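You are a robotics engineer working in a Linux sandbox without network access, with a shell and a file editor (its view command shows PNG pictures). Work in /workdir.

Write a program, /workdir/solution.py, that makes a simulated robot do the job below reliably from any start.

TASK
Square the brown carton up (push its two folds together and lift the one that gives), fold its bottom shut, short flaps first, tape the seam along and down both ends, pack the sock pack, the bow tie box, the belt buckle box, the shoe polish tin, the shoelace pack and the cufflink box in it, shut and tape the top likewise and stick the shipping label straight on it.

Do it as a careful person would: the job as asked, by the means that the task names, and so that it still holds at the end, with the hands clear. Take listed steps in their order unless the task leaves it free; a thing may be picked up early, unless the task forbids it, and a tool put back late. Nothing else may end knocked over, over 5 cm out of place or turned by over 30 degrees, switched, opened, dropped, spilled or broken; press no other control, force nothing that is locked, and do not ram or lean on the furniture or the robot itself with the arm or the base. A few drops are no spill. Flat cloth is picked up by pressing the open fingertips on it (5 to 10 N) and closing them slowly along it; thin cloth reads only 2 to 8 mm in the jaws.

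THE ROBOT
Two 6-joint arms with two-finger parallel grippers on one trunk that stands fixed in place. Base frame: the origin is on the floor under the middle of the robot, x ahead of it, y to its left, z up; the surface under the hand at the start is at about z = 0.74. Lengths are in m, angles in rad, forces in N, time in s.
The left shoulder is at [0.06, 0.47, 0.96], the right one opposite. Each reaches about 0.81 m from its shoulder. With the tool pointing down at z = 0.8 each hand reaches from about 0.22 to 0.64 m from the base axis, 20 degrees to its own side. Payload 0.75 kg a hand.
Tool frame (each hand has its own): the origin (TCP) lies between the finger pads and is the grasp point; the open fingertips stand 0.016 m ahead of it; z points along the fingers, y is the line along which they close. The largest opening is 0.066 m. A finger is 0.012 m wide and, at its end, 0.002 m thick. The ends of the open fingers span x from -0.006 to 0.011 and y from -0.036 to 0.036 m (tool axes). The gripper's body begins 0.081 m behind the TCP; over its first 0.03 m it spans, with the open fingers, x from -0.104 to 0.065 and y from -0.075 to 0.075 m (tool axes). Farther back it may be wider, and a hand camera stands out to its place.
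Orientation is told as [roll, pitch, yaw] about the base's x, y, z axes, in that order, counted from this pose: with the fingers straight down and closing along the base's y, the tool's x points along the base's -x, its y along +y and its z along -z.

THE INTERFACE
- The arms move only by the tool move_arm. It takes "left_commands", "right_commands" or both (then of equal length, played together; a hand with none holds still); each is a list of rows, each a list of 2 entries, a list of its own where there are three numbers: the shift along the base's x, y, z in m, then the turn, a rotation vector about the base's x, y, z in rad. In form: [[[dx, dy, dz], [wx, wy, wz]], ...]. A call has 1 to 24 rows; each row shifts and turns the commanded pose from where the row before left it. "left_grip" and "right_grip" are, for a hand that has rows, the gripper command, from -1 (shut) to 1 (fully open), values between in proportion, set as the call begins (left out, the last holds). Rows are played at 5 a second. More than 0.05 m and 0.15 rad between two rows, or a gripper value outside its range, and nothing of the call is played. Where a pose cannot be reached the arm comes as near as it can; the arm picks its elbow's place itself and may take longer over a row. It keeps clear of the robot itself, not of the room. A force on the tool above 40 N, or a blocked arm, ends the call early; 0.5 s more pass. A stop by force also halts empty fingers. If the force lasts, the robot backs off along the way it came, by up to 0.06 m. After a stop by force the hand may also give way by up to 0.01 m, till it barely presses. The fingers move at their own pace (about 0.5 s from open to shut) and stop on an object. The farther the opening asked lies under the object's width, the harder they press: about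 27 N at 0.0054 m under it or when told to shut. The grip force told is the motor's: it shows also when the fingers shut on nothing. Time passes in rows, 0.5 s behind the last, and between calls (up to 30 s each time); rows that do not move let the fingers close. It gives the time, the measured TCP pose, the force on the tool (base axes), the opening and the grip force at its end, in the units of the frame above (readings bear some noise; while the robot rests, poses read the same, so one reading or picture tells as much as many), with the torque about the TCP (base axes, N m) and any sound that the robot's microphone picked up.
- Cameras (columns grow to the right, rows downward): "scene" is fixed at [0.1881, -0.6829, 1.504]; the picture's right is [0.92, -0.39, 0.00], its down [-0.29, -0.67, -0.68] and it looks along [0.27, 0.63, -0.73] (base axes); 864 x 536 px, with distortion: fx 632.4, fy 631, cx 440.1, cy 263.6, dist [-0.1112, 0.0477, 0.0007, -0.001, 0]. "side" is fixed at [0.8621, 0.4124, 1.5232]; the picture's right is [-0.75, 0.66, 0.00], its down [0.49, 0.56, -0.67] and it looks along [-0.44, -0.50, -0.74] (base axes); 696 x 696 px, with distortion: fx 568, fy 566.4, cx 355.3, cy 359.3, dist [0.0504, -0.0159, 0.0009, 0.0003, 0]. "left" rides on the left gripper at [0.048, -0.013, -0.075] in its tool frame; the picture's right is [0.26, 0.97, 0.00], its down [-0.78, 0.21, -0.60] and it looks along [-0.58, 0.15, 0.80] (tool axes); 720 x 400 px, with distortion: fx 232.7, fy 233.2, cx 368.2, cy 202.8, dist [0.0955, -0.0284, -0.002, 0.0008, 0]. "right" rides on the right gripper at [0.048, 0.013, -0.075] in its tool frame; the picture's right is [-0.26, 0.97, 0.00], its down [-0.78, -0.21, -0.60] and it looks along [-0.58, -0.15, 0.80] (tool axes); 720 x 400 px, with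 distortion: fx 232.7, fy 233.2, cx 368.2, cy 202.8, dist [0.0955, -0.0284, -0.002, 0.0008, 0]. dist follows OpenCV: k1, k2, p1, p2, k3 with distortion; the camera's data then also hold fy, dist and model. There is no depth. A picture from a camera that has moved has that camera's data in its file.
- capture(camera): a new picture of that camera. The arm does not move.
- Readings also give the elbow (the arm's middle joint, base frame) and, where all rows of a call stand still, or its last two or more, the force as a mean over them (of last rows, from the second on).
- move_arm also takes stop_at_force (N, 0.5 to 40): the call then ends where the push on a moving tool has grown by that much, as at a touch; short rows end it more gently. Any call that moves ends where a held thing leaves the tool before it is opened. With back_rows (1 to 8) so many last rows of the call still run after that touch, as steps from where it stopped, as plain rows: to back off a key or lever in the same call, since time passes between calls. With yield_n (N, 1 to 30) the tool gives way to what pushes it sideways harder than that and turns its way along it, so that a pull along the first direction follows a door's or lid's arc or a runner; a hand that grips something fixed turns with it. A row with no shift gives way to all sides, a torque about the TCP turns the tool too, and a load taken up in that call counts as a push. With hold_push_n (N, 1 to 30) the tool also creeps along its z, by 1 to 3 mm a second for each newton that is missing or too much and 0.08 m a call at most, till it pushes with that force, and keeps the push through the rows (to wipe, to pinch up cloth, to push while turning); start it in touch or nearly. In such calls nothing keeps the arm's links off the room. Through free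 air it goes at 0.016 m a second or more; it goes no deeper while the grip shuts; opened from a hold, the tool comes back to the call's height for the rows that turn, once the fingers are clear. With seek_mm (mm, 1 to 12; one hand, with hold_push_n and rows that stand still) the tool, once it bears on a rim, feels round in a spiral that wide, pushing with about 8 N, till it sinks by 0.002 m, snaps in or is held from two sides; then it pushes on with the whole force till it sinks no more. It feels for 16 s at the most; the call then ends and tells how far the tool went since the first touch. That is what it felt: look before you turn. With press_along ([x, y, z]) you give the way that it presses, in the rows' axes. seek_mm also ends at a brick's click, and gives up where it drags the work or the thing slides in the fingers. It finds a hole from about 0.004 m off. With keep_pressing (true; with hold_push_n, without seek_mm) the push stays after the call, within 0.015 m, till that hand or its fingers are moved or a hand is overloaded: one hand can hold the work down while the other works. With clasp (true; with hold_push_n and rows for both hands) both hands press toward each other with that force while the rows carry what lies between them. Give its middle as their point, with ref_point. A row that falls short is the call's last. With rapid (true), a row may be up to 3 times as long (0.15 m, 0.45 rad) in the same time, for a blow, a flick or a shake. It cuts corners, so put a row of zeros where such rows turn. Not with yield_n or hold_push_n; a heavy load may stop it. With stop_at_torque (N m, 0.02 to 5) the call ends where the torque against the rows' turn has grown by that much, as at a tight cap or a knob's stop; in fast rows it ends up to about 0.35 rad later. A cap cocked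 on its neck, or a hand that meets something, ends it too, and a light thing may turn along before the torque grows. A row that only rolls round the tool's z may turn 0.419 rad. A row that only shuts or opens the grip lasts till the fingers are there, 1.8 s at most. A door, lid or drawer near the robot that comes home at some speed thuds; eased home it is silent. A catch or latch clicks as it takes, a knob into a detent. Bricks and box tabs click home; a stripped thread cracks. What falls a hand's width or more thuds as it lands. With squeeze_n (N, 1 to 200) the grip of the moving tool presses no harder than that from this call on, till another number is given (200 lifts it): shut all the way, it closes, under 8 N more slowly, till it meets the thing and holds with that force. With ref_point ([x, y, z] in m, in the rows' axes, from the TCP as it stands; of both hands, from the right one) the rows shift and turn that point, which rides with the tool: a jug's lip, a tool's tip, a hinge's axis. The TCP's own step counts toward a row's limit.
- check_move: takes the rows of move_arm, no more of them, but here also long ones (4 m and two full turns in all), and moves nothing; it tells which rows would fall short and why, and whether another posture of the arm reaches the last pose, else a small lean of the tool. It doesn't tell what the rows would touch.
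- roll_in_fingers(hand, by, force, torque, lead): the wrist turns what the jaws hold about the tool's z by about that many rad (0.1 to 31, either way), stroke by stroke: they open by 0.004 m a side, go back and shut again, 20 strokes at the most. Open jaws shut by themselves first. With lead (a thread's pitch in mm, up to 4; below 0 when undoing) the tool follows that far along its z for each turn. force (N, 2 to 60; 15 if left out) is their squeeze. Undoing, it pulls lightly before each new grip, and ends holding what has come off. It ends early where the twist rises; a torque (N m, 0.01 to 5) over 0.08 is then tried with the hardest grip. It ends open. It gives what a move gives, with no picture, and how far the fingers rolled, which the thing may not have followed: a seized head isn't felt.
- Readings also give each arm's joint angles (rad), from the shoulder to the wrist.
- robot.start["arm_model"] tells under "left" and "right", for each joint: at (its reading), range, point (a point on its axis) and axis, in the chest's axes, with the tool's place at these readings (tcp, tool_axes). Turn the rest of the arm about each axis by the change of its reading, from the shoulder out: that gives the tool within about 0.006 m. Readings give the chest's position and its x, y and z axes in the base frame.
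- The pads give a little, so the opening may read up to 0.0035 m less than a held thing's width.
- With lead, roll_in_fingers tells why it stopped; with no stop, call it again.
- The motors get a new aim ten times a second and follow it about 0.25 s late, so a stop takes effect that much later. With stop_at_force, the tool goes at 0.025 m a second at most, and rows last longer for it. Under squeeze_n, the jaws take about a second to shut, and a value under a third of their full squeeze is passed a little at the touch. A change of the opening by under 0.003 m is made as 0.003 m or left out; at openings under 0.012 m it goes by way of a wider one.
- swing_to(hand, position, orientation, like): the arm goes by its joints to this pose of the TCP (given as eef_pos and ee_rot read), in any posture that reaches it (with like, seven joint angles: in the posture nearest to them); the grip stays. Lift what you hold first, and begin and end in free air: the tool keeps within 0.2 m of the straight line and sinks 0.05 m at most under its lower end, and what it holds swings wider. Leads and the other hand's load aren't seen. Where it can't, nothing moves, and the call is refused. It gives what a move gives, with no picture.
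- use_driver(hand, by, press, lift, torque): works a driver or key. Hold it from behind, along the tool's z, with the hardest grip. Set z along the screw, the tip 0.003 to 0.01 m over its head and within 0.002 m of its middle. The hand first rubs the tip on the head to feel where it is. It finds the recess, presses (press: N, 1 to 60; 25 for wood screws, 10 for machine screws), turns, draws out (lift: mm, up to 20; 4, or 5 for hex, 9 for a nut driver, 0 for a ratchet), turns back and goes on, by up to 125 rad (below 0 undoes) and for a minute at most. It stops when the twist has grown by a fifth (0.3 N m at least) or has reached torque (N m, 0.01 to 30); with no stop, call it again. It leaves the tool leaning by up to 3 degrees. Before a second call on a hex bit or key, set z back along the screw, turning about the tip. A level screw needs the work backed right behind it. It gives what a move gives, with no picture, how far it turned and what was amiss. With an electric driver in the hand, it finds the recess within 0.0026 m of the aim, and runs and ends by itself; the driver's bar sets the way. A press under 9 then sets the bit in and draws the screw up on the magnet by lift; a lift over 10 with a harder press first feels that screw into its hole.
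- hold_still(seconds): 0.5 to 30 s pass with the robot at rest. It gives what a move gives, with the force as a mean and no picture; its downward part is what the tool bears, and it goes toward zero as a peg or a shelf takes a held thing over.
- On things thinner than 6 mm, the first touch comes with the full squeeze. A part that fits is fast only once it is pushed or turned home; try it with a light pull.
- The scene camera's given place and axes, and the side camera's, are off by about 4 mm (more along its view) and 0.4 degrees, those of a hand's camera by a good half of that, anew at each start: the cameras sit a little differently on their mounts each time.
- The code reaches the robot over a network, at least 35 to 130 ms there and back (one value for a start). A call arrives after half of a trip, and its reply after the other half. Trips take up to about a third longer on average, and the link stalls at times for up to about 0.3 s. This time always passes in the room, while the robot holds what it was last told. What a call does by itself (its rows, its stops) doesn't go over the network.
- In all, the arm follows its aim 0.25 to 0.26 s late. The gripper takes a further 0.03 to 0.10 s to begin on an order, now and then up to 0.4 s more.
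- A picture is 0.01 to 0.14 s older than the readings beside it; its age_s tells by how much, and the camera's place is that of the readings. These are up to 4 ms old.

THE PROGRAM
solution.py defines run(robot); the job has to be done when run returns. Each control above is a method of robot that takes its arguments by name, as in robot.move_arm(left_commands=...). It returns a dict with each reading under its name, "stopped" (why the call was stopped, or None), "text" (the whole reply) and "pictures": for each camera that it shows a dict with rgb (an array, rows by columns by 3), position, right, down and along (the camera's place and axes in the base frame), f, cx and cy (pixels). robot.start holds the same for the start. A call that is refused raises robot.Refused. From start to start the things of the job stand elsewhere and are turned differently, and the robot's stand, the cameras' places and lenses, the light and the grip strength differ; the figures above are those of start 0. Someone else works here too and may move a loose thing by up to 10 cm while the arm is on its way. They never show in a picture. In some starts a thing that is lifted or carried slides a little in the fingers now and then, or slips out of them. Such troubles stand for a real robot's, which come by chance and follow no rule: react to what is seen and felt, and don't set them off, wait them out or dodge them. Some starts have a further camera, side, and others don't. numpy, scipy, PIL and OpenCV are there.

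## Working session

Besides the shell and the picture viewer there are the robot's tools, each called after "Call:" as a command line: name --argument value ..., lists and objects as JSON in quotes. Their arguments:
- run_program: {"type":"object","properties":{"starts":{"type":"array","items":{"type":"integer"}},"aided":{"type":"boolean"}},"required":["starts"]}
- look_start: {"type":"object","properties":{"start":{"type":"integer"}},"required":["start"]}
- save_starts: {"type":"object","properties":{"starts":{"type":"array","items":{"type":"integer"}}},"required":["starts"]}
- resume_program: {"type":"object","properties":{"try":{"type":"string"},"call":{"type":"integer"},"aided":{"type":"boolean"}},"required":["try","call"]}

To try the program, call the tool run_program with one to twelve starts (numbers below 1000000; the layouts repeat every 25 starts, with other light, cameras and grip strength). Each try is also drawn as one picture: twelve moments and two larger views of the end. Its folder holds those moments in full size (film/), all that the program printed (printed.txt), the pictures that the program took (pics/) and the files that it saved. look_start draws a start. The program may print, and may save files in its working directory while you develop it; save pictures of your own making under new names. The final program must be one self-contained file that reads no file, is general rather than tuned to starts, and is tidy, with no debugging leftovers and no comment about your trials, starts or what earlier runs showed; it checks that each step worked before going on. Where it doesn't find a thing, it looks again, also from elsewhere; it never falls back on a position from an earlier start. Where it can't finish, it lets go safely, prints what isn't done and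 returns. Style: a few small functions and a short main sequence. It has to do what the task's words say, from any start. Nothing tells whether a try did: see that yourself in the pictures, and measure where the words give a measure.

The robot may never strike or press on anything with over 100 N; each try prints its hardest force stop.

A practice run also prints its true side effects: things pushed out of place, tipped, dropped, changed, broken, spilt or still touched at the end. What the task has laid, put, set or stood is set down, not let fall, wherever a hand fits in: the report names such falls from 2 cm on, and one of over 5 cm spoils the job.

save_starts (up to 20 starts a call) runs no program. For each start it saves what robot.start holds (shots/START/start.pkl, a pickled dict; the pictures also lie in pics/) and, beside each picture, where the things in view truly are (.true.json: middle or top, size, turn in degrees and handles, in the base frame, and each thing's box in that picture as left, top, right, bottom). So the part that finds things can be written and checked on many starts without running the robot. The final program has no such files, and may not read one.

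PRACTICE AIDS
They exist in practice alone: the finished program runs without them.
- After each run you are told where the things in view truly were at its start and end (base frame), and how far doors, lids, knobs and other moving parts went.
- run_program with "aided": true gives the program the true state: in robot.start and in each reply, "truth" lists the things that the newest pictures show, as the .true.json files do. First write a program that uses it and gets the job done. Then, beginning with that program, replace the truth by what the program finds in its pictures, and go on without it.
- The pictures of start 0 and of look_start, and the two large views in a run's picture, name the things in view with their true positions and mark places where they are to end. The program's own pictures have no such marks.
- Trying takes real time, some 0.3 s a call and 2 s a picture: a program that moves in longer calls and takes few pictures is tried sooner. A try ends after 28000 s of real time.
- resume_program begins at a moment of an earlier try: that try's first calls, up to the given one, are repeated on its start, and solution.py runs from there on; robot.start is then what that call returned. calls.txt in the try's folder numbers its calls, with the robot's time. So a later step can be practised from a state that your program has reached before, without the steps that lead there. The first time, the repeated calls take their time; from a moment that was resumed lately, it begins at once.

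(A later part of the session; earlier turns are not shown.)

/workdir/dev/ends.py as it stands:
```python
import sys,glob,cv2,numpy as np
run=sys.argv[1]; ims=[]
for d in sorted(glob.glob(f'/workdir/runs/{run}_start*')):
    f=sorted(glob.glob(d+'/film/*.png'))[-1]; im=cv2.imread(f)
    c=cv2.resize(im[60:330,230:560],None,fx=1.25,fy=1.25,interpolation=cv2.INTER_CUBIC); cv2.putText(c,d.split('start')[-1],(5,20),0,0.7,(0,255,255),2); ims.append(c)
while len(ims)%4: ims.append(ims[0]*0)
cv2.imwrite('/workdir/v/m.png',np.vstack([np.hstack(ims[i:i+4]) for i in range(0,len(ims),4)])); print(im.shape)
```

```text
truly, at the start (base frame, m): brown carton middle [0.386, -0.121, 0.742], turned -79.0 degrees; sock pack middle [0.336, 0.082, 0.759], turned 123.0 degrees; brown carton inside top [0.34, -0.13, 0.828], turned -79.0 degrees; bow tie box middle [0.462, 0.098, 0.753], turned -94.0 degrees; belt buckle box middle [0.444, 0.243, 0.752], turned -89.0 degrees; shoe polish tin middle [0.564, 0.219, 0.751], turned -71.0 degrees; shoelace pack middle [0.567, 0.129, 0.75], turned 35.0 degrees; cufflink box middle [0.336, 0.225, 0.755], turned -75.0 degrees; shipping label middle [0.681, 0.146, 0.815], turned -80.0 degrees; brown carton left wall middle [0.379, -0.087, 0.749], turned to 2.0 degrees (shut 90.0, open 0.0); brown carton left bottom flap middle [0.288, -0.104, 0.749], turned to 0.0 degrees (shut 90.0, open 0.0); brown carton front bottom flap middle [0.291, -0.14, 0.742], turned to 0.0 degrees (shut 90.0, open 0.0); brown carton left top flap middle [0.47, -0.069, 0.749], turned to 0.0 degrees (shut 90.0, open 0.0); brown carton front top flap middle [0.48, -0.103, 0.742], turned to 0.0 degrees (shut 90.0, open 0.0); small sail middle [0.405, 0.331, 0.779],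 turned -90.0 degrees; brown carton back wall middle [0.418, -0.288, 0.752], turned to 178.0 degrees (shut 90.0, open 0.0)
truly, at the end (base frame, m): brown carton middle [0.435, 0.002, 0.795], turned -32.0 degrees; sock pack middle [0.409, -0.041, 0.766], turned 147.0 degrees; brown carton inside top [0.389, -0.071, 0.748], turned -32.0 degrees; bow tie box middle [0.372, -0.104, 0.76], turned -32.0 degrees; belt buckle box middle [0.412, -0.044, 0.797], turned 147.0 degrees; shoe polish tin middle [0.408, -0.041, 0.82], turned -136.0 degrees; shoelace pack middle [0.367, -0.098, 0.783], turned -32.0 degrees; cufflink box middle [0.371, -0.098, 0.808], turned -122.0 degrees; shipping label middle [0.414, -0.036, 0.85], turned -122.0 degrees; lifeboat middle [0.355, 0.715, 0.748], turned -100.0 degrees; ship cabin middle [0.37, 0.865, 0.759], turned -82.0 degrees; model cannon middle [0.356, 0.582, 0.751], turned -115.0 degrees; large sail middle [0.405, 0.981, 0.784], turned -90.0 degrees
truly, parts that move: brown carton left wall turns from 90 (shut) to 0 (open) degrees: 2 at the start, 2 to 91.1 on the way, 90.2 at the end; brown carton left bottom flap turns from 90 (shut) to 0 (open) degrees: 0 at the start, 0 to 155 on the way, 89.7 at the end; brown carton front bottom flap turns from 90 (shut) to 0 (open) degrees: 0 at the start, -39.4 to 90.6 on the way, 90 at the end; brown carton left top flap turns from 90 (shut) to 0 (open) degrees: 0 at the start, 0 to 157.8 on the way, 95.3 at the end; brown carton front top flap turns from 90 (shut) to 0 (open) degrees: 0 at the start, -40.7 to 90.7 on the way, 90.6 at the end; brown carton back wall turns from 90 (shut) to 0 (open) degrees: 178 at the start, 45 to 178 on the way, 89.8 at the end; brown carton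 back bottom flap turns from 90 (shut) to 0 (open) degrees: 0 at the start, -43 to 90.6 on the way, 90 at the end; brown carton right wall turns from 90 (shut) to 0 (open) degrees: 2 at the start, 2 to 135 on the way, 90.2 at the end

start 257: the program ran to its end; ended at 2303 s after 1160 calls; force stops 0; side effects: none; picture: runs/116_start257/film.png
truly, at the start (base frame, m): brown carton middle [0.43, -0.135, 0.742], turned -90.0 degrees; sock pack middle [0.305, 0.07, 0.759], turned -87.0 degrees; brown carton inside top [0.383, -0.135, 0.828], turned -90.0 degrees; bow tie box middle [0.39, 0.07, 0.753], turned -92.0 degrees; belt buckle box middle [0.39, 0.177, 0.752], turned -87.0 degrees; shoe polish tin middle [0.493, 0.037, 0.751], turned -67.0 degrees; shoelace pack middle [0.596, -0.021, 0.75], turned -93.0 degrees; cufflink box middle [0.31, 0.2, 0.755], turned 180.0 degrees; shipping label middle [0.59, 0.125, 0.815], turned -90.0 degrees; brown carton back bottom flap middle [0.334, -0.305, 0.752], turned to 0.0 degrees (shut 90.0, open 0.0); brown carton back wall middle [0.43, -0.305, 0.752], turned to 178.0 degrees (shut 90.0, open 0.0); brown carton front bottom flap middle [0.334, -0.135, 0.742], turned to 0.0 degrees (shut 90.0, open 0.0); brown carton left bottom flap middle [0.338, -0.1, 0.749], turned to 0.0 degrees (shut 90.0, open 0.0); brown carton right bottom flap middle [0.338, -0.34, 0.745], turned to -0.0 degrees (shut 90.0, open 0.0); brown carton left wall middle [0.43, -0.1, 0.749], turned to 2.0 degrees (shut 90.0, open 0.0); brown carton right wall middle [0.43, -0.34, 0.745], turned to 2.0 degrees (shut 90.0, open 0.0)
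truly, at the end (base frame, m): brown carton middle [0.427, -0.005, 0.795], turned -34.0 degrees; sock pack middle [0.395, -0.048, 0.766], turned 143.0 degrees; brown carton inside top [0.379, -0.077, 0.748], turned -34.0 degrees; bow tie box middle [0.363, -0.11, 0.76], turned -28.0 degrees; belt buckle box middle [0.399, -0.051, 0.797], turned -26.0 degrees; shoe polish tin middle [0.396, -0.049, 0.82], turned -73.0 degrees; shoelace pack middle [0.363, -0.109, 0.783], turned -33.0 degrees; cufflink box middle [0.36, -0.109, 0.808], turned 147.0 degrees; shipping label middle [0.405, -0.045, 0.85], turned -123.0 degrees; ship cabin middle [0.32, 0.815, 0.759], turned -82.0 degrees; lifeboat middle [0.305, 0.665, 0.748], turned -100.0 degrees; large sail middle [0.355, 0.932, 0.784], turned -90.0 degrees; model cannon middle [0.306, 0.532, 0.751], turned -115.0 degrees; sail stand middle [0.355, 0.985, 0.775], turned -90.0 degrees
truly, parts that move: brown carton back bottom flap turns from 90 (shut) to 0 (open) degrees: 0 at the start, -41.6 to 90.5 on the way, 90 at the end; brown carton back wall turns from 90 (shut) to 0 (open) degrees: 178 at the start, 45 to 178 on the way, 89.8 at the end; brown carton front bottom flap turns from 90 (shut) to 0 (open) degrees: 0 at the start, -38.9 to 90.6 on the way, 90 at the end; brown carton left bottom flap turns from 90 (shut) to 0 (open) degrees: 0 at the start, 0 to 159.2 on the way, 89.7 at the end; brown carton right bottom flap turns from 90 (shut) to 0 (open) degrees: -0 at the start, -0 to 157.4 on the way, 89.8 at the end; brown carton left wall turns from 90 (shut) to 0 (open) degrees: 2 at the start, 2 to 119.3 on the way, 90.2 at the end; brown carton right wall turns from 90 (shut) to 0 (open) degrees: 2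 at the start, 2 to 135 on the way, 90.2 at the end; brown carton back top flap turns from 90 (shut) to 0 (open) degrees: 0 at the start, -39.2 to 90.5 on the way, 90 at the end

start 258: the program ran to its end; ended at 2333 s after 1224 calls; force stops 0; side effects: none; picture: runs/116_start258/film.png
truly, at the start (base frame, m): brown carton middle [0.43, -0.135, 0.742], turned -90.0 degrees; sock pack middle [0.305, 0.07, 0.759], turned -87.0 degrees; brown carton inside top [0.383, -0.135, 0.828], turned -90.0 degrees; bow tie box middle [0.4, 0.062, 0.753], turned 86.0 degrees; belt buckle box middle [0.394, 0.2, 0.752], turned 141.0 degrees; shoe polish tin middle [0.473, 0.175, 0.751], turned -90.0 degrees; shoelace pack middle [0.49, 0.057, 0.75], turned 12.0 degrees; cufflink box middle [0.304, 0.198, 0.755], turned 100.0 degrees; shipping label middle [0.59, 0.125, 0.815], turned -90.0 degrees; brown carton left bottom flap middle [0.338, -0.1, 0.749], turned to 0.0 degrees (shut 90.0, open 0.0); small sail middle [0.355, 0.281, 0.779], turned -90.0 degrees; brown carton front bottom flap middle [0.334, -0.135, 0.742], turned to 0.0 degrees (shut 90.0, open 0.0); brown carton left wall middle [0.43, -0.1, 0.749], turned to 2.0 degrees (shut 90.0, open 0.0); small sail middle [0.355, 0.336, 0.779], turned -90.0 degrees; topmast middle [0.49, 0.255, 0.783], turned -70.0 degrees; brown carton back bottom flap middle [0.334, -0.305, 0.752], turned to 0.0 degrees (shut 90.0, open 0.0)
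truly, at the end (base frame, m): brown carton middle [0.428, 0.0, 0.795], turned -33.0 degrees; sock pack middle [0.399, -0.046, 0.766], turned 137.0 degrees; brown carton inside top [0.38, -0.072, 0.748], turned -33.0 degrees; bow tie box middle [0.359, -0.102, 0.76], turned -25.0 degrees; belt buckle box middle [0.401, -0.045, 0.797], turned 141.0 degrees; shoe polish tin middle [0.4, -0.043, 0.82], turned -164.0 degrees; shoelace pack middle [0.357, -0.097, 0.783], turned -33.0 degrees; shipping label middle [0.404, -0.039, 0.85], turned -124.0 degrees; ship cabin middle [0.32, 0.815, 0.759], turned -82.0 degrees; lifeboat middle [0.305, 0.665, 0.748], turned -100.0 degrees; large sail middle [0.355, 0.931, 0.784], turned -90.0 degrees; model cannon middle [0.306, 0.532, 0.751], turned -115.0 degrees; sail stand middle [0.355, 0.985, 0.775], turned -90.0 degrees; ship hull middle [0.5, 0.645, 0.791], turned -90.0 degrees
truly, parts that move: brown carton left bottom flap turns from 90 (shut) to 0 (open) degrees: 0 at the start, 0 to 163.8 on the way, 89.7 at the end; brown carton front bottom flap turns from 90 (shut) to 0 (open) degrees: 0 at the start, -37.8 to 90.7 on the way, 90 at the end; brown carton left wall turns from 90 (shut) to 0 (open) degrees: 2 at the start, 2 to 119.4 on the way, 89.7 at the end; brown carton back bottom flap turns from 90 (shut) to 0 (open) degrees: 0 at the start, -42.7 to 90.7 on the way, 90 at the end; brown carton left top flap turns from 90 (shut) to 0 (open) degrees: 0 at the start, 0 to 156.1 on the way, 94.2 at the end; brown carton front top flap turns from 90 (shut) to 0 (open) degrees: 0 at the start, -42.5 to 90.6 on the way, 90.5 at the end; brown carton back wall turns from 90 (shut) to 0 (open) degrees: 178 at the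 start, 45 to 178 on the way, 90.3 at the end; brown carton right bottom flap turns from 90 (shut) to 0 (open) degrees: -0 at the start, -0 to 157.8 on the way, 89.7 at the end

start 259: the program ran to its end; ended at 2382 s after 1246 calls; force stops 0; side effects: none; picture: runs/116_start259/film.png
truly, at the start (base frame, m): brown carton middle [0.574, -0.297, 0.742], turned -92.0 degrees; sock pack middle [0.342, -0.022, 0.759], turned -84.0 degrees; brown carton inside top [0.527, -0.295, 0.828], turned -92.0 degrees; bow tie box middle [0.387, -0.153, 0.753], turned -91.0 degrees; belt buckle box middle [0.445, 0.036, 0.752], turned -87.0 degrees; shoe polish tin middle [0.546, 0.01, 0.751], turned -94.0 degrees; shoelace pack middle [0.501, -0.094, 0.75], turned -156.0 degrees; cufflink box middle [0.31, 0.101, 0.755], turned 12.0 degrees; shipping label middle [0.64, -0.085, 0.815], turned -85.0 degrees; small sail middle [0.405, 0.131, 0.779], turned -90.0 degrees; small sail middle [0.405, 0.186, 0.779], turned -90.0 degrees; brown carton back bottom flap middle [0.471, -0.463, 0.752], turned to 0.0 degrees (shut 90.0, open 0.0); brown carton right bottom flap middle [0.473, -0.498, 0.745], turned to -0.0 degrees (shut 90.0, open 0.0); brown carton front bottom flap middle [0.477, -0.293, 0.742], turned to 0.0 degrees (shut 90.0, open 0.0); sail stand middle [0.405, 0.185, 0.77], turned -90.0 degrees; small sail middle [0.405, 0.241, 0.779], turned -90.0 degrees
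truly, at the end (base frame, m): brown carton middle [0.432, -0.012, 0.795], turned -34.0 degrees; sock pack middle [0.406, -0.052, 0.766], turned -33.0 degrees; brown carton inside top [0.383, -0.084, 0.748], turned -34.0 degrees; bow tie box middle [0.365, -0.111, 0.76], turned -34.0 degrees; belt buckle box middle [0.41, -0.055, 0.797], turned -22.0 degrees; shoe polish tin middle [0.407, -0.054, 0.82], turned -88.0 degrees; shoelace pack middle [0.364, -0.113, 0.783], turned 144.0 degrees; cufflink box middle [0.366, -0.112, 0.808], turned -33.0 degrees; shipping label middle [0.64, -0.085, 0.815], turned -85.0 degrees; large sail middle [0.405, 0.781, 0.784], turned -90.0 degrees; ship cabin middle [0.37, 0.665, 0.759], turned -82.0 degrees; sail stand middle [0.405, 0.835, 0.775], turned -90.0 degrees; lifeboat middle [0.355, 0.515, 0.748], turned -100.0 degrees
truly, parts that move: brown carton back bottom flap turns from 90 (shut) to 0 (open) degrees: 0 at the start, -42.7 to 90.5 on the way, 90 at the end; brown carton right bottom flap turns from 90 (shut) to 0 (open) degrees: -0 at the start, -0 to 160.6 on the way, 89.8 at the end; brown carton front bottom flap turns from 90 (shut) to 0 (open) degrees: 0 at the start, -38.6 to 90.6 on the way, 90 at the end; brown carton left bottom flap turns from 90 (shut) to 0 (open) degrees: 0 at the start, 0 to 157.2 on the way, 89.7 at the end; brown carton back wall turns from 90 (shut) to 0 (open) degrees: 178 at the start, 45 to 178 on the way, 90.2 at the end; brown carton right wall turns from 90 (shut) to 0 (open) degrees: 2 at the start, 2 to 135 on the way, 89.8 at the end; brown carton left wall turns from 90 (shut) to 0 (open) degrees: 2 at the start, 2 to 135 on the way, 89.8 at the end; brown carton right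 top flap turns from 90 (shut) to 0 (open) degrees: -0 at the start, -0 to 157.7 on the way, 94.8 at the end
Stopped because there is no room to take the label. Not done: stick the label on

start 260: the program ran to its end; ended at 2075 s after 1106 calls; force stops 0; side effects: none; picture: runs/116_start260/film.png
truly, at the start (base frame, m): brown carton middle [0.418, -0.131, 0.742], turned -92.0 degrees; sock pack middle [0.353, 0.123, 0.759], turned -84.0 degrees; brown carton inside top [0.371, -0.129, 0.828], turned -92.0 degrees; bow tie box middle [0.464, 0.084, 0.753], turned -84.0 degrees; belt buckle box middle [0.437, 0.25, 0.752], turned 15.0 degrees; shoe polish tin middle [0.574, 0.196, 0.751], turned -96.0 degrees; shoelace pack middle [0.575, 0.039, 0.75], turned -111.0 degrees; cufflink box middle [0.343, 0.215, 0.755], turned -106.0 degrees; shipping label middle [0.673, 0.154, 0.815], turned -85.0 degrees; brown carton left bottom flap middle [0.327, -0.092, 0.749], turned to 0.0 degrees (shut 90.0, open 0.0); brown carton front bottom flap middle [0.322, -0.127, 0.742], turned to 0.0 degrees (shut 90.0, open 0.0); brown carton left wall middle [0.419, -0.096, 0.749], turned to 2.0 degrees (shut 90.0, open 0.0); brown carton back bottom flap middle [0.314, -0.297, 0.752], turned to 0.0 degrees (shut 90.0, open 0.0); small sail middle [0.405, 0.332, 0.779], turned -90.0 degrees; brown carton right bottom flap middle [0.317, -0.332, 0.745], turned to -0.0 degrees (shut 90.0, open 0.0); brown carton back wall middle [0.411, -0.301, 0.752], turned to 178.0 degrees (shut 90.0, open 0.0)
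truly, at the end (base frame, m): brown carton middle [0.437, 0.003, 0.795], turned -33.0 degrees; sock pack middle [0.41, -0.039, 0.766], turned 143.0 degrees; brown carton inside top [0.39, -0.07, 0.748], turned -33.0 degrees; bow tie box middle [0.376, -0.101, 0.76], turned -32.0 degrees; belt buckle box middle [0.415, -0.043, 0.797], turned 146.0 degrees; shoe polish tin middle [0.411, -0.04, 0.82], turned -156.0 degrees; shoelace pack middle [0.369, -0.101, 0.783], turned -33.0 degrees; cufflink box middle [0.369, -0.097, 0.808], turned 148.0 degrees; shipping label middle [0.412, -0.035, 0.85], turned -122.0 degrees; lifeboat middle [0.355, 0.715, 0.748], turned -100.0 degrees; ship cabin middle [0.37, 0.865, 0.759], turned -82.0 degrees; model cannon middle [0.356, 0.582, 0.751], turned -115.0 degrees; large sail middle [0.405, 0.982, 0.784], turned -90.0 degrees
truly, parts that move: brown carton left bottom flap turns from 90 (shut) to 0 (open) degrees: 0 at the start, 0 to 159.1 on the way, 89.7 at the end; brown carton front bottom flap turns from 90 (shut) to 0 (open) degrees: 0 at the start, -38.3 to 90.6 on the way, 90 at the end; brown carton left wall turns from 90 (shut) to 0 (open) degrees: 2 at the start, 2 to 135 on the way, 89.5 at the end; brown carton back bottom flap turns from 90 (shut) to 0 (open) degrees: 0 at the start, -41.7 to 90.6 on the way, 90 at the end; brown carton right bottom flap turns from 90 (shut) to 0 (open) degrees: -0 at the start, -0 to 161.5 on the way, 89.7 at the end; brown carton back wall turns from 90 (shut) to 0 (open) degrees: 178 at the start, 45 to 178 on the way, 90.5 at the end; brown carton right wall turns from 90 (shut) to 0 (open) degrees: 2 at the start, 2 to 92.7 on the way, 89.5 at the end; brown carton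 back top flap turns from 90 (shut) to 0 (open) degrees: 0 at the start, -40 to 90.6 on the way, 90.1 at the end
```

```bash
cd /workdir && cat src/k_label.py && python3 dev/ends.py 116 && cp v/m.png v/ends116.png; cat runs/116_start259/printed.txt; tail -5 runs/116_start259/calls.txt
```

```text
SECTION='The label'
PINCH=0.014; BESIDE=0.042
def label_grasp(label,spin,flip,pitch,back=0,lift=0):
    """A hand's pose at the label's free end, or some way back from it."""
    p,K=label.frame(); M=K@ry(pitch)@rz(spin)@tool(X,flip*Z); return p+K@[PINCH-label.size[0]/2-back,0,label.height+lift]-M@TIP,M
def label_lay(box,spin,flip,slope,back=0):
    """That hand's pose while the label's far end rests in its place beside the seam and the label has that slope."""
    free=(Label.size[0]-PINCH)*0.985; M=rz(-np.pi/2)@ry(rad(31)/np.cos(spin)**0.5)@rz(spin)@tool(X,flip*Z)
    tip=np.array([BESIDE,free*np.cos(rad(slope))-Label.size[0]/2+back,BOARD/2+0.003+free*np.sin(rad(slope))+0.3*back]); return box.at(tip-M@TIP,M)
def label_way(label,grip):
    """On to the label, and back and up with it."""
    return [label_grasp(label,*grip,*step) for step in ((0.04,0),(0.02,0),(0,0),(0.01,0.002),(0.04,0.012),(0.07,0.06),(0.08,0.12))]
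def plan_label(job):
    """The arm and the grasp (spin, flip, pitch) that have the most room to take the label and can lay it; the left arm if it can."""
    stacked=stack(job.around(job.label)); grips=[(spin,flip,pitch) for spin in rad(np.arange(-60,61,15)) for flip in (1,-1) for pitch in rad([18,28,38])]
    for arm in job.rig.arms.values():
        def merit(grip): return min(room_for(arm,pose,stacked,-0.3) for pose in label_way(job.label,grip)[::2])-0.01*abs(grip[0])-0.01*grip[2]
        for grip in sorted(grips,key=merit,reverse=True):
            if merit(grip)<-0.015: break
            with contextlib.suppress(Unreachable):
                posture(arm,label_way(job.label,grip)); posture(arm,[label_lay(job.box,*grip[:2],slope) for slope in (42,7)]); return arm,grip
    raise Trouble('there is no room to take the label')
def take_label(job):
    """Draw the label off its feeder; returns the arm that holds it, and the spin and the flip of the grasp."""
    rig=job.rig; label=job.label; job.park(); job.look_for(label,rig.left,True)
    arm,grip=plan_label(job); way=label_way(label,grip); job.park(rig.other(arm)); travel(rig,arm,way,job.around(),-0.3)
    rig.settle(arm); rig.steer(**{arm.name:way[1:3]}); rig.settle(arm); rig.grip(arm,-1); rig.go(0.01,**{arm.name:way[3:]})
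    arm.held=np.array([[0,0,0.05,0.045],[0,-0.02*grip[1],0.09,0.045]]); return arm,grip[:2]
def dab_pose(box,arm,x,y,height=0):
    return box.at(*poke(np.array([BESIDE+x,y,BOARD/2+height]),Z,attitude(0,0.55,0.15) if arm.name=='right' else attitude(170,-0.45,-0.3)))
def dab(job,arm,x,y):
    """Press the fingertips on the label at a point given from its middle."""
    rig=job.rig; arm.push=NO_PUSH; rig.go(**{arm.name:up(arm.pose(),0.012)}); rig.steer(**{arm.name:[dab_pose(job.box,arm,x,y,0.01)]})
    arm.push=-7*Z; rig.go(**{arm.name:[dab_pose(job.box,arm,x,y)]*3})
def lay_label(job,arm,grip):
    """Lower the label on to the carton from its far end, pin it there with the other hand, let go and dab it down all over."""
    rig=job.rig; other=rig.other(arm); box=job.box
    for _ in range(2):
        way=[label_lay(box,*grip,slope) for slope in (42,32,22,12,7)]; travel(rig,arm,[up(way[0],0.03)]+way,job.around(job.label))
        if not job.box_moved(): break
    rig.settle(arm); rig.steer(**{arm.name:way}); arm.let_go()
    travel(rig,other,[dab_pose(box,other,0,*where) for where in ((-0.045,0.04),(-0.045,0),(0.05,0))],job.around(job.label),-1); dab(job,other,0,-0.045); dab(job,other,0,-0.02)
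    off=label_lay(box,*grip,7,0.06); rig.grip(arm,-0.75); arm.relax(); rig.go(0.005,**{arm.name:[off,up(off,0.04)]}); job.park(arm)
    for y in np.linspace(-0.046,0.046,5):
        for x in (-0.024,0,0.024): dab(job,other,x,y)
    other.relax(); rig.go(**{other.name:up(other.pose(),0.05)})
def label_skew(job):
    """By how many degrees the label on the carton is off the line of the seam, or None if it does not show there."""
    rig=job.rig; job.look_at_box(1,1); box=job.box; views=look(rig,rig.right,box.at(X*BESIDE)[0],SPYING,job.around()); job.park()
    def model(x): return [(LIGHT,[corners((*box.at(np.array([x[0],x[1],BOARD/2]),rz(x[2])),np.r_[Label.size[::-1]/2,0]))])]
    (across,along,skew),share=match(views+[rig.shoot('scene')],model,[(BESIDE,0,0)],[0.005,0.005,0.05])
    return np.degrees(abs(skew)) if share>0.5 and np.hypot(across-BESIDE,along)<0.04 else None
def stick_label(job):
    for _ in range(3):
        if job.label.skew is None: bring_back(job); lay_label(job,*take_label(job)); job.label.skew=label_skew(job)
    if job.label.skew is None: raise Trouble('the label does not show on the carton')
    if job.label.skew>5: raise Trouble(f'the label sits {job.label.skew:.0f} degrees askew')
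(400, 640, 3)
Stopped because there is no room to take the label. Not done: stick the label on
1240 2371.6 s capture
1241 2371.7 s capture
1242 2374.6 s move_arm
1243 2380.1 s move_arm
1244 2381.8 s move_arm
```

View /workdir/v/ends116.png

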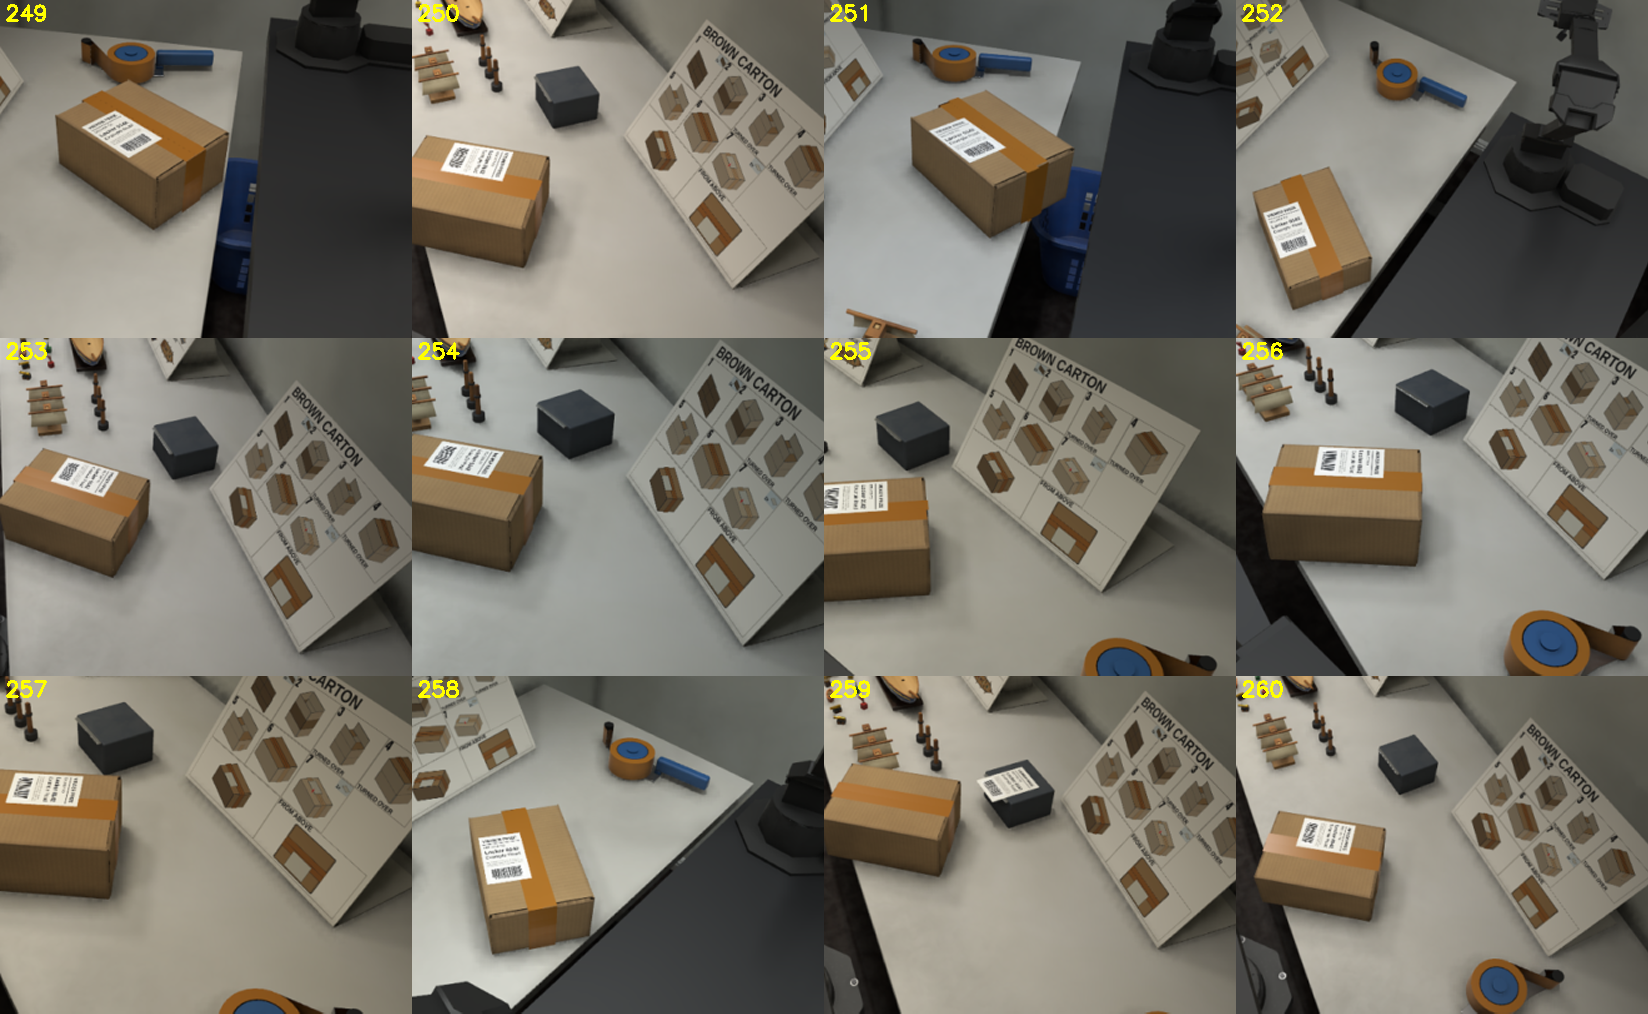

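View /workdir/runs/116_start259/film.png

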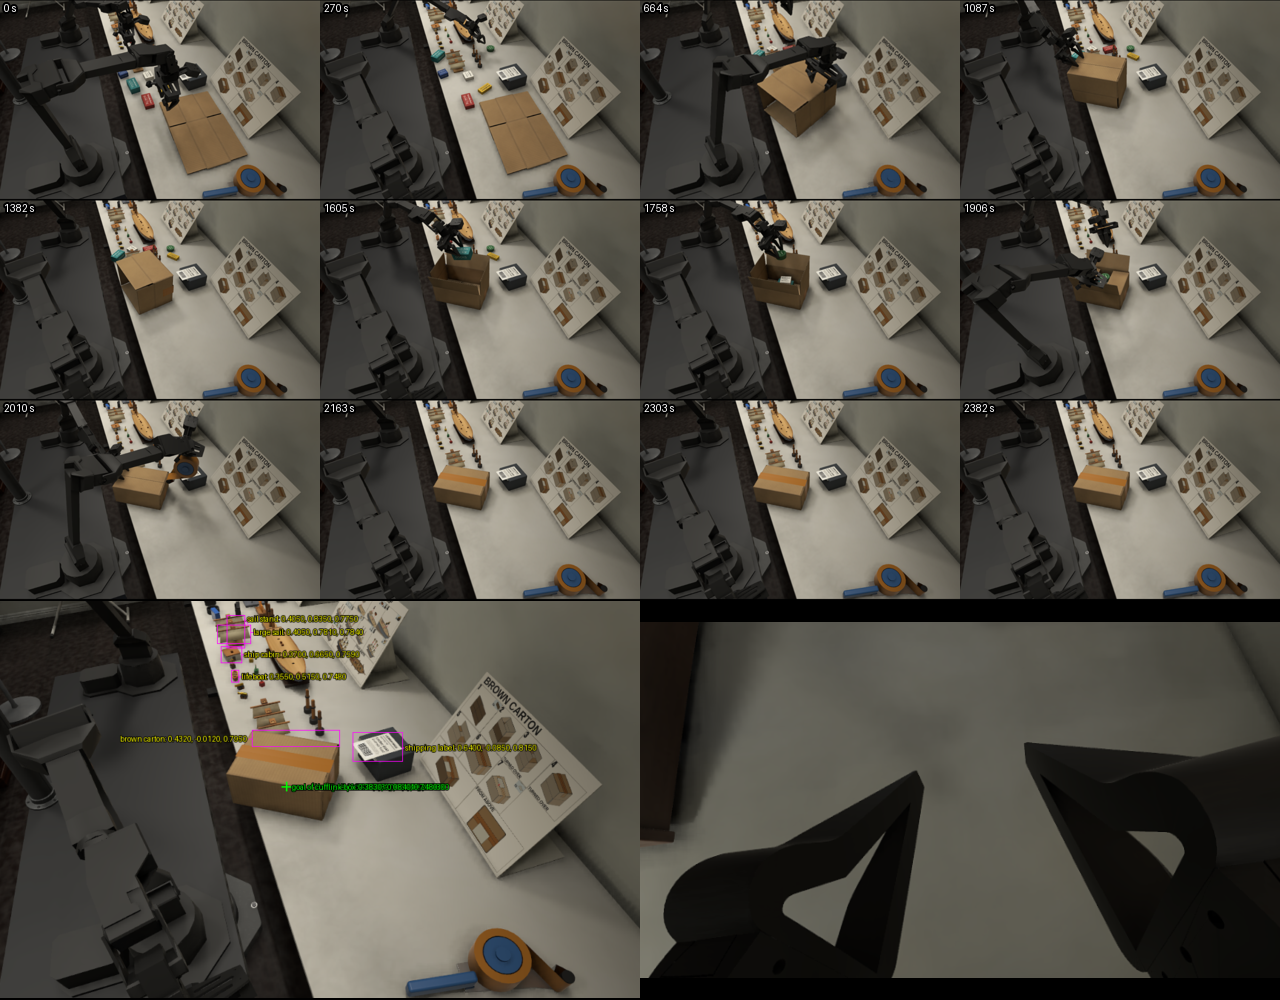

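```bash
cd /workdir && ls runs/*/ck_12.pkl | tail -40; cat dev/lib.py; cat dev/h.py; ls runs/x231 runs/x246 | head -20; ls dev
```

```text
runs/086_start62/ck_12.pkl
runs/086_start63/ck_12.pkl
runs/086_start92/ck_12.pkl
runs/086_start93/ck_12.pkl
runs/086_start95/ck_12.pkl
runs/086_start98/ck_12.pkl
runs/091_start105/ck_12.pkl
runs/091_start108/ck_12.pkl
runs/091_start109/ck_12.pkl
runs/091_start110/ck_12.pkl
runs/091_start111/ck_12.pkl
runs/091_start114/ck_12.pkl
runs/091_start116/ck_12.pkl
runs/091_start121/ck_12.pkl
runs/091_start126/ck_12.pkl
runs/095_start1002/ck_12.pkl
runs/095_start1003/ck_12.pkl
runs/095_start1006/ck_12.pkl
runs/095_start1007/ck_12.pkl
runs/095_start1012/ck_12.pkl
runs/095_start1013/ck_12.pkl
runs/095_start1022/ck_12.pkl
runs/095_start1023/ck_12.pkl
runs/095_start1024/ck_12.pkl
runs/095_start104/ck_12.pkl
runs/095_start115/ck_12.pkl
runs/095_start119/ck_12.pkl
runs/097_start213/ck_12.pkl
runs/097_start214/ck_12.pkl
runs/097_start215/ck_12.pkl
runs/097_start216/ck_12.pkl
runs/097_start217/ck_12.pkl
runs/097_start218/ck_12.pkl
runs/097_start219/ck_12.pkl
runs/097_start220/ck_12.pkl
runs/097_start221/ck_12.pkl
runs/097_start222/ck_12.pkl
runs/097_start223/ck_12.pkl
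runs/097_start224/ck_12.pkl
runs/099_start221/ck_12.pkl
import glob,os,json,pickle,sys
os.makedirs('/tmp/off',exist_ok=True); os.chdir('/tmp/off')
for f in sorted(glob.glob('/workdir/src/*.py')): exec(compile(open(f).read(),f,'exec'))
RESUME=None; SNAP=''; exec(open('/workdir/dev/h.py').read()); os.chdir('/workdir')
class Start:
    class Refused(Exception): pass
    def __init__(s,k): s.start=pickle.load(open(f'/workdir/shots/{k}/start.pkl','rb'))
def truth0(k):
    T={}
    for f in glob.glob(f'/workdir/shots/{k}/pics/*.true.json'):
        for t in json.load(open(f))['things']: T[t['name']]=t
    return T
def shots(run):
    """[(call,name,reply,picture,truth)] of a run"""
    d=sorted(glob.glob(f'/workdir/runs/{run}*'))[-1]; out=[]; f=open(d+'/shots.pkl','rb'); pics={}
    for p in sorted(glob.glob(d+'/pics/*.png')): pics.setdefault(p.split('_')[-1][:-4],[]).append(p)
    while True:
        try: out.append(pickle.load(f))
        except EOFError: break
    cache=d+'/sums.pkl'
    if os.path.exists(cache): sums=pickle.load(open(cache,'rb'))
    else:
        sums={(n,int(cv2.imread(p)[::7,::7].sum())):p for n in pics for p in pics[n]}; pickle.dump(sums,open(cache,'wb'))
    for s in out: s[3]['file']=sums.get((s[1],s[4]))
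    out=[s for s in out if s[3]['file']]
    return out
def view_of(rig,s):
    rig.reply=s[2]; rgb=cv2.imread(s[3]['file'])[:,:,::-1].copy(); assert int(rgb[::7,::7].sum())==s[4],s[3]['file']; v=View(rig,s[1],dict(s[3],rgb=rgb)); v.rgb=rgb; v.call=s[0]; return v
def sketch(v,hulls,im=None,col=(0,255,0)):
    im=(255*(v.rgb[:,:,::-1]/255.)**0.8).astype(np.uint8).copy() if im is None else im
    for P in hulls:
        if ((P-v.position)@v.axes[:,2]).min()>0.01: cv2.polylines(im,[cv2.convexHull((np.clip(v.project(P),-2000,2000)*16).astype(np.int32))],True,col,1,cv2.LINE_AA,4)
    return im
def montage(ims,cols,w=480,name='m'):
    h=int(w*ims[0].shape[0]/ims[0].shape[1]); ims=[cv2.resize(i if i.ndim==3 else cv2.cvtColor(i,cv2.COLOR_GRAY2BGR),(w,h),interpolation=cv2.INTER_AREA) for i in ims]
    while len(ims)%cols: ims.append(ims[0]*0)
    cv2.imwrite(f'/workdir/v/{name}.png',np.vstack([np.hstack(ims[i:i+cols]) for i in range(0,len(ims),cols)]))
def plan_view(job,extra=(),res=0.0016):
    im=np.full((int(0.56/res),int(1.4/res),3),255,np.uint8); px=lambda P:np.column_stack([(0.7-P[:,1])/res,(0.74-P[:,0])/res]).astype(np.int32)
    for b in job.clutter: g=int(230-(b[0][2]+b[2][2]-TABLE)*2000); cv2.fillConvexPoly(im,cv2.convexHull(px(corners(b))),(g,g,g))
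    for b in job.around()[len(job.clutter):]: cv2.polylines(im,[cv2.convexHull(px(corners(b)))],True,(0,0,255),1)
    for b in extra: cv2.polylines(im,[cv2.convexHull(px(corners(b)))],True,(255,0,0),1)
    cv2.polylines(im,[px(np.array([[job.edge,-1,0],[job.edge,1,0]]))],False,(0,160,0),1); return im
def pics_of(run):
    """shots-like entries rebuilt from the pics folder of a run of the final build"""
    d=sorted(glob.glob(f'/workdir/runs/{run}*'))[-1]; st=Start(0).start; mount={}
    for h in SIDE:
        c=st['pictures'][h]; p,M=told_pose(st,h); mount[h]=(np.array(c['position'])-p)@M,M.T@tool(c['along'],np.array(c['down']))
    out=[]
    for f in sorted(glob.glob(d+'/pics/*.png'),key=lambda f:int(os.path.basename(f).split('_')[0])):
        n,name=os.path.basename(f)[:-4].split('_'); c=json.load(open(f[:-4]+'.json')); c['file']=f; r={}
        if name in SIDE:
            M=tool(c['along'],np.array(c['down']))@mount[name][1].T; p=np.array(c['position'])-M@mount[name][0]
            r={name+'_eef_pos':p,name+'_ee_rot':Rotation.from_matrix(M@DOWN.T).as_euler('xyz'),name+'_joint angles':np.insert(inverse(name,p,M,WRISTS[0]),2,0)}
        if name!='side': out.append((int(n),name,r,c,None,[]))
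    return out
def pic_view(rig,s):
    rig.reply=s[2]; rgb=cv2.imread(s[3]['file'])[:,:,::-1].copy(); v=View(rig,s[1],dict(s[3],rgb=rgb)); v.call=s[0]; return v
def job_from_pics(run):
    S=pics_of(run); job=Job(Start(0)); rig=job.rig; sc=[k for k,s in enumerate(S) if s[1]=='scene']
    first=[k for k in sc if S[k][0]>3][0]; last=sc[sc.index(first)+1]
    box=find_flat([pic_view(rig,s) for s in S[:first+1]]); calibrate(rig,box,[pic_view(rig,s) for s in S[first+1:last+1]]); job.box=box; return job,S
# ---- dev harness
import sys, os, pickle, json, glob, time, traceback
LOG=open('log.txt','w'); np.set_printoptions(precision=3,suppress=True,linewidth=220); deg=np.degrees
def log(*a): print(*a,file=LOG); LOG.flush()
TRUTH={}; FRESH={}; COUNT=[0]; _call=Rig.call
def _logged(s,name,**kw):
    try: r=_call(s,name,**kw)
    except s.robot.Refused as e: COUNT[0]+=1; log(COUNT[0],'!! refused',name,str(e)[:150]); raise
    COUNT[0]+=1
    for t in r.get('truth',[]): TRUTH[t['name']]=t; FRESH[t['name']]=COUNT[0]
    for h,a in s.arms.items():
        if h+'_commands' in kw or kw.get('hand')==h:
            q=a.read(r); p,M=a.pose(q); p0,M0=a.pose()
            log(COUNT[0],name[0],h[0],'at',p,'err',np.round((p-p0)*1000).astype(int),'rot',np.round(turn_of(M@M0.T)*1000).astype(int),'push',np.round(a.push,1),'w',r[h+'_width'],'q',np.round(q,2),'F',r[h+'_force'])
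    extra=[l for l in r['text'].split('\n') if l and not l.startswith(('left_','right_','chest','clock','left joints allow','right joints allow','stops so far'))]
    if extra==['heard: rip']: log('   rip')
    elif extra: log('   !!',COUNT[0],str(extra)[:200])
    return r
Rig.call=_logged
def now(n): return TRUTH[n] if n in TRUTH and COUNT[0]-FRESH[n]<25 else None
def true_box():
    f=lambda *ns:' '.join(('%.0f'%now('brown carton '+n)['now'] if now('brown carton '+n) else '.') for n in ns); c=now('brown carton'); W=('front','left','back','right')
    return f"{c and (c['centre'],c['yaw'],c['tilt'])} wall {f('right wall')} bot {f(*[w+' bottom flap' for w in W])} top {f(*[w+' top flap' for w in W])}"
def watch(name,after,owner=None):
    f=getattr(owner,name) if owner else globals().get(name)
    if f is None: return
    def g(*a,**k):
        t=time.process_time(); out=f(*a,**k)
        try: after(out,time.process_time()-t,*a,**k)
        except Exception as e: log('## watch failed',name,repr(e))
        return out
    setattr(owner,name,g) if owner else globals().__setitem__(name,g)
SHARE=[0]
watch('fit_outline',lambda out,t,*a:SHARE.__setitem__(0,out[1]))
def box_error(box):
    c=now('brown carton')
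    if not c: return ''
    m=min((b[0] for b in box.boards()[::6]),key=lambda m:norm(m-c['centre'])); return f"ERR {np.round((m-c['centre'])*1000).astype(int)} {wrap(deg(box.place[2])-c['yaw']-90,180):.1f}"
watch('find',lambda out,t,box,views,*a:log('##',COUNT[0],'box',int(out),'U' if box.upright else 'L',f'{SHARE[0]:.2f} {t:.0f}s',box.place[:2],f'{deg(box.place[2]):.1f} c{deg(box.corner):.0f}',np.round(box.flaps).astype(int),box_error(box),'|',true_box()),Carton)
watch('calibrate',lambda out,t,rig,box,views:log('##',COUNT[0],'cal',out,f'{SHARE[0]:.2f} {t:.0f}s n={len(views)}',box.place,box_error(box),'\n',*[f'{np.round(e*1000).astype(int)}\n' for e in (rig.left.errors,rig.right.errors,rig.scene_errors)]))
if os.path.exists('/workdir/dev/h2.py'): exec(open('/workdir/dev/h2.py').read())
class Pickler(pickle.Pickler):
    def persistent_id(s,o):
        if isinstance(o,type) and o.__name__ in globals() and globals()[o.__name__] is o and o.__name__!='Rotation': return o.__name__
class Unpickler(pickle.Unpickler):
    def persistent_load(s,n): return globals()[n]
def checkpoint(job,k):
    rig=job.rig; robot,reply=rig.robot,rig.reply; rig.robot=None; rig.reply={a:b for a,b in reply.items() if a!='pictures'}; views=job.__dict__.pop('views',None)
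    with open(f'ck_{k}.pkl','wb') as f: Pickler(f).dump((COUNT[0],job,TRUTH,FRESH))
    rig.robot,rig.reply=robot,reply
def restore(run,k):
    with open(sorted(glob.glob(f'/workdir/runs/{run}*/ck_{k}.pkl'))[0],'rb') as f: COUNT[0],job,T,F=Unpickler(f).load()
    TRUTH.update(T); FRESH.update(F)
    job.rig.heard=''; job.__dict__.setdefault('shaken',False)
    if not hasattr(job.rig,'greys'): job.rig.greys={n:table_grey(cv2.imread(glob.glob(f'/workdir/runs/{run}*/pics/000_{n}.png')[0])[:,:,::-1].copy()) for n in ('scene',*SIDE)}
    for g in job.goods: g.__dict__.update({k:v for n in shopping_list() if n.name==g.name for k,v in n.__dict__.items()})
    return job
_shoot=Rig.shoot; SHOTS=[]
def _kept(s,name):
    r=s.robot.capture(camera=name); COUNT[0]+=1; log(COUNT[0],'capture',name); c=r['pictures'][name]
    for t in r.get('truth',[]): TRUTH[t['name']]=t; FRESH[t['name']]=COUNT[0]
    with open('shots.pkl','ab') as f: pickle.dump((COUNT[0],name,{k:w for k,w in s.reply.items() if k not in('pictures','text','truth')},{k:w for k,w in c.items() if k!='rgb'},int(c['rgb'][::7,::7].sum()),r.get('truth',[])),f)
    return View(s,name,c)
Rig.shoot=_kept
_play=Rig.play
def _snapped(s,**paths):
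    out=_play(s,**paths); f=sys._getframe(1); names=[]
    while f: names.append(f.f_code.co_name); f=f.f_back
    if SNAP and SNAP.split(':')[0] in names and not {'travel','look_at_box','look_for'}&set(names):
        for cam in (SNAP.split(':')[1:] or ['scene']): s.shoot(cam)
        log('#t',COUNT[0],true_box())
    return out
Rig.play=_snapped
def run(robot):
    first=0
    if RESUME: job=restore(*RESUME); job.rig.robot=robot; first=RESUME[1]
    else: job=Job(robot)
    t0=time.time()
    for k in range(first,min(len(STEPS),STOP)):
        name,step=STEPS[k]; checkpoint(job,k); log('## STEP',k,name,'at call',COUNT[0],f'{time.time()-t0:.0f}s')
        try: do(job,step)
        except Exception as e:
            log('## FAILED',k,name,repr(e),'\n',''.join(traceback.format_exc().splitlines(True)[-14:])); print('FAILED',k,name,repr(e)); checkpoint(job,'fail')
            if 'dry' in os.getcwd(): raise
            for n in ('scene','left','right'): job.rig.shoot(n)
            withdraw(job); return
    checkpoint(job,k+1); STOP>50 and withdraw(job); log('## END at call',COUNT[0],f'{time.time()-t0:.0f}s'); print('done',k)
runs/x231:
ck_5.pkl

runs/x246:
ck_1.pkl
a1.py
a10.py
a11.py
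a12.py
a13.py
a14.py
a15.py
a16.py
a17.py
a18.py
a19.py
a2.py
a20.py
a3.py
a4.py
a5.py
a6.py
a7.py
a8.py
a9.py
arm.py
aside.py
base.py
bench.py
box.py
cam.py
cl.py
clr.py
dry.py
dry2.py
dry3.py
dry4.py
dry5.py
dry6.py
e1.py
e10.py
e11.py
e12.py
e13.py
e14.py
e15.py
e16.py
e17.py
e18.py
e2.py
e3.py
e4.py
e5.py
e6.py
e7.py
e8.py
e9.py
ends.py
f1.py
f2.py
f3.py
f4.py
f5.py
f6.py
f7.py
faces.py
fake.py
film.py
fl.py
flip.py
folds.py
g1.py
g2.py
g3.py
g4.py
g5.py
g6.py
g7.py
goods.py
gun.py
gun_old.py
guns.pkl
h.py
h2.py
kin.py
lab.py
label.py
lg
lib.py
look.py
ls
mem.py
mk.sh
mont.py
near.py
o.py
pl0.py
plan.py
pm.py
pv.py
see.py
t.py
tails.py
tapes.py
tp.py
tr.py
tv.py
vis.py
wall.py
why.py
x1.py
x2.py
x3.py
x4.py
x5.py
```

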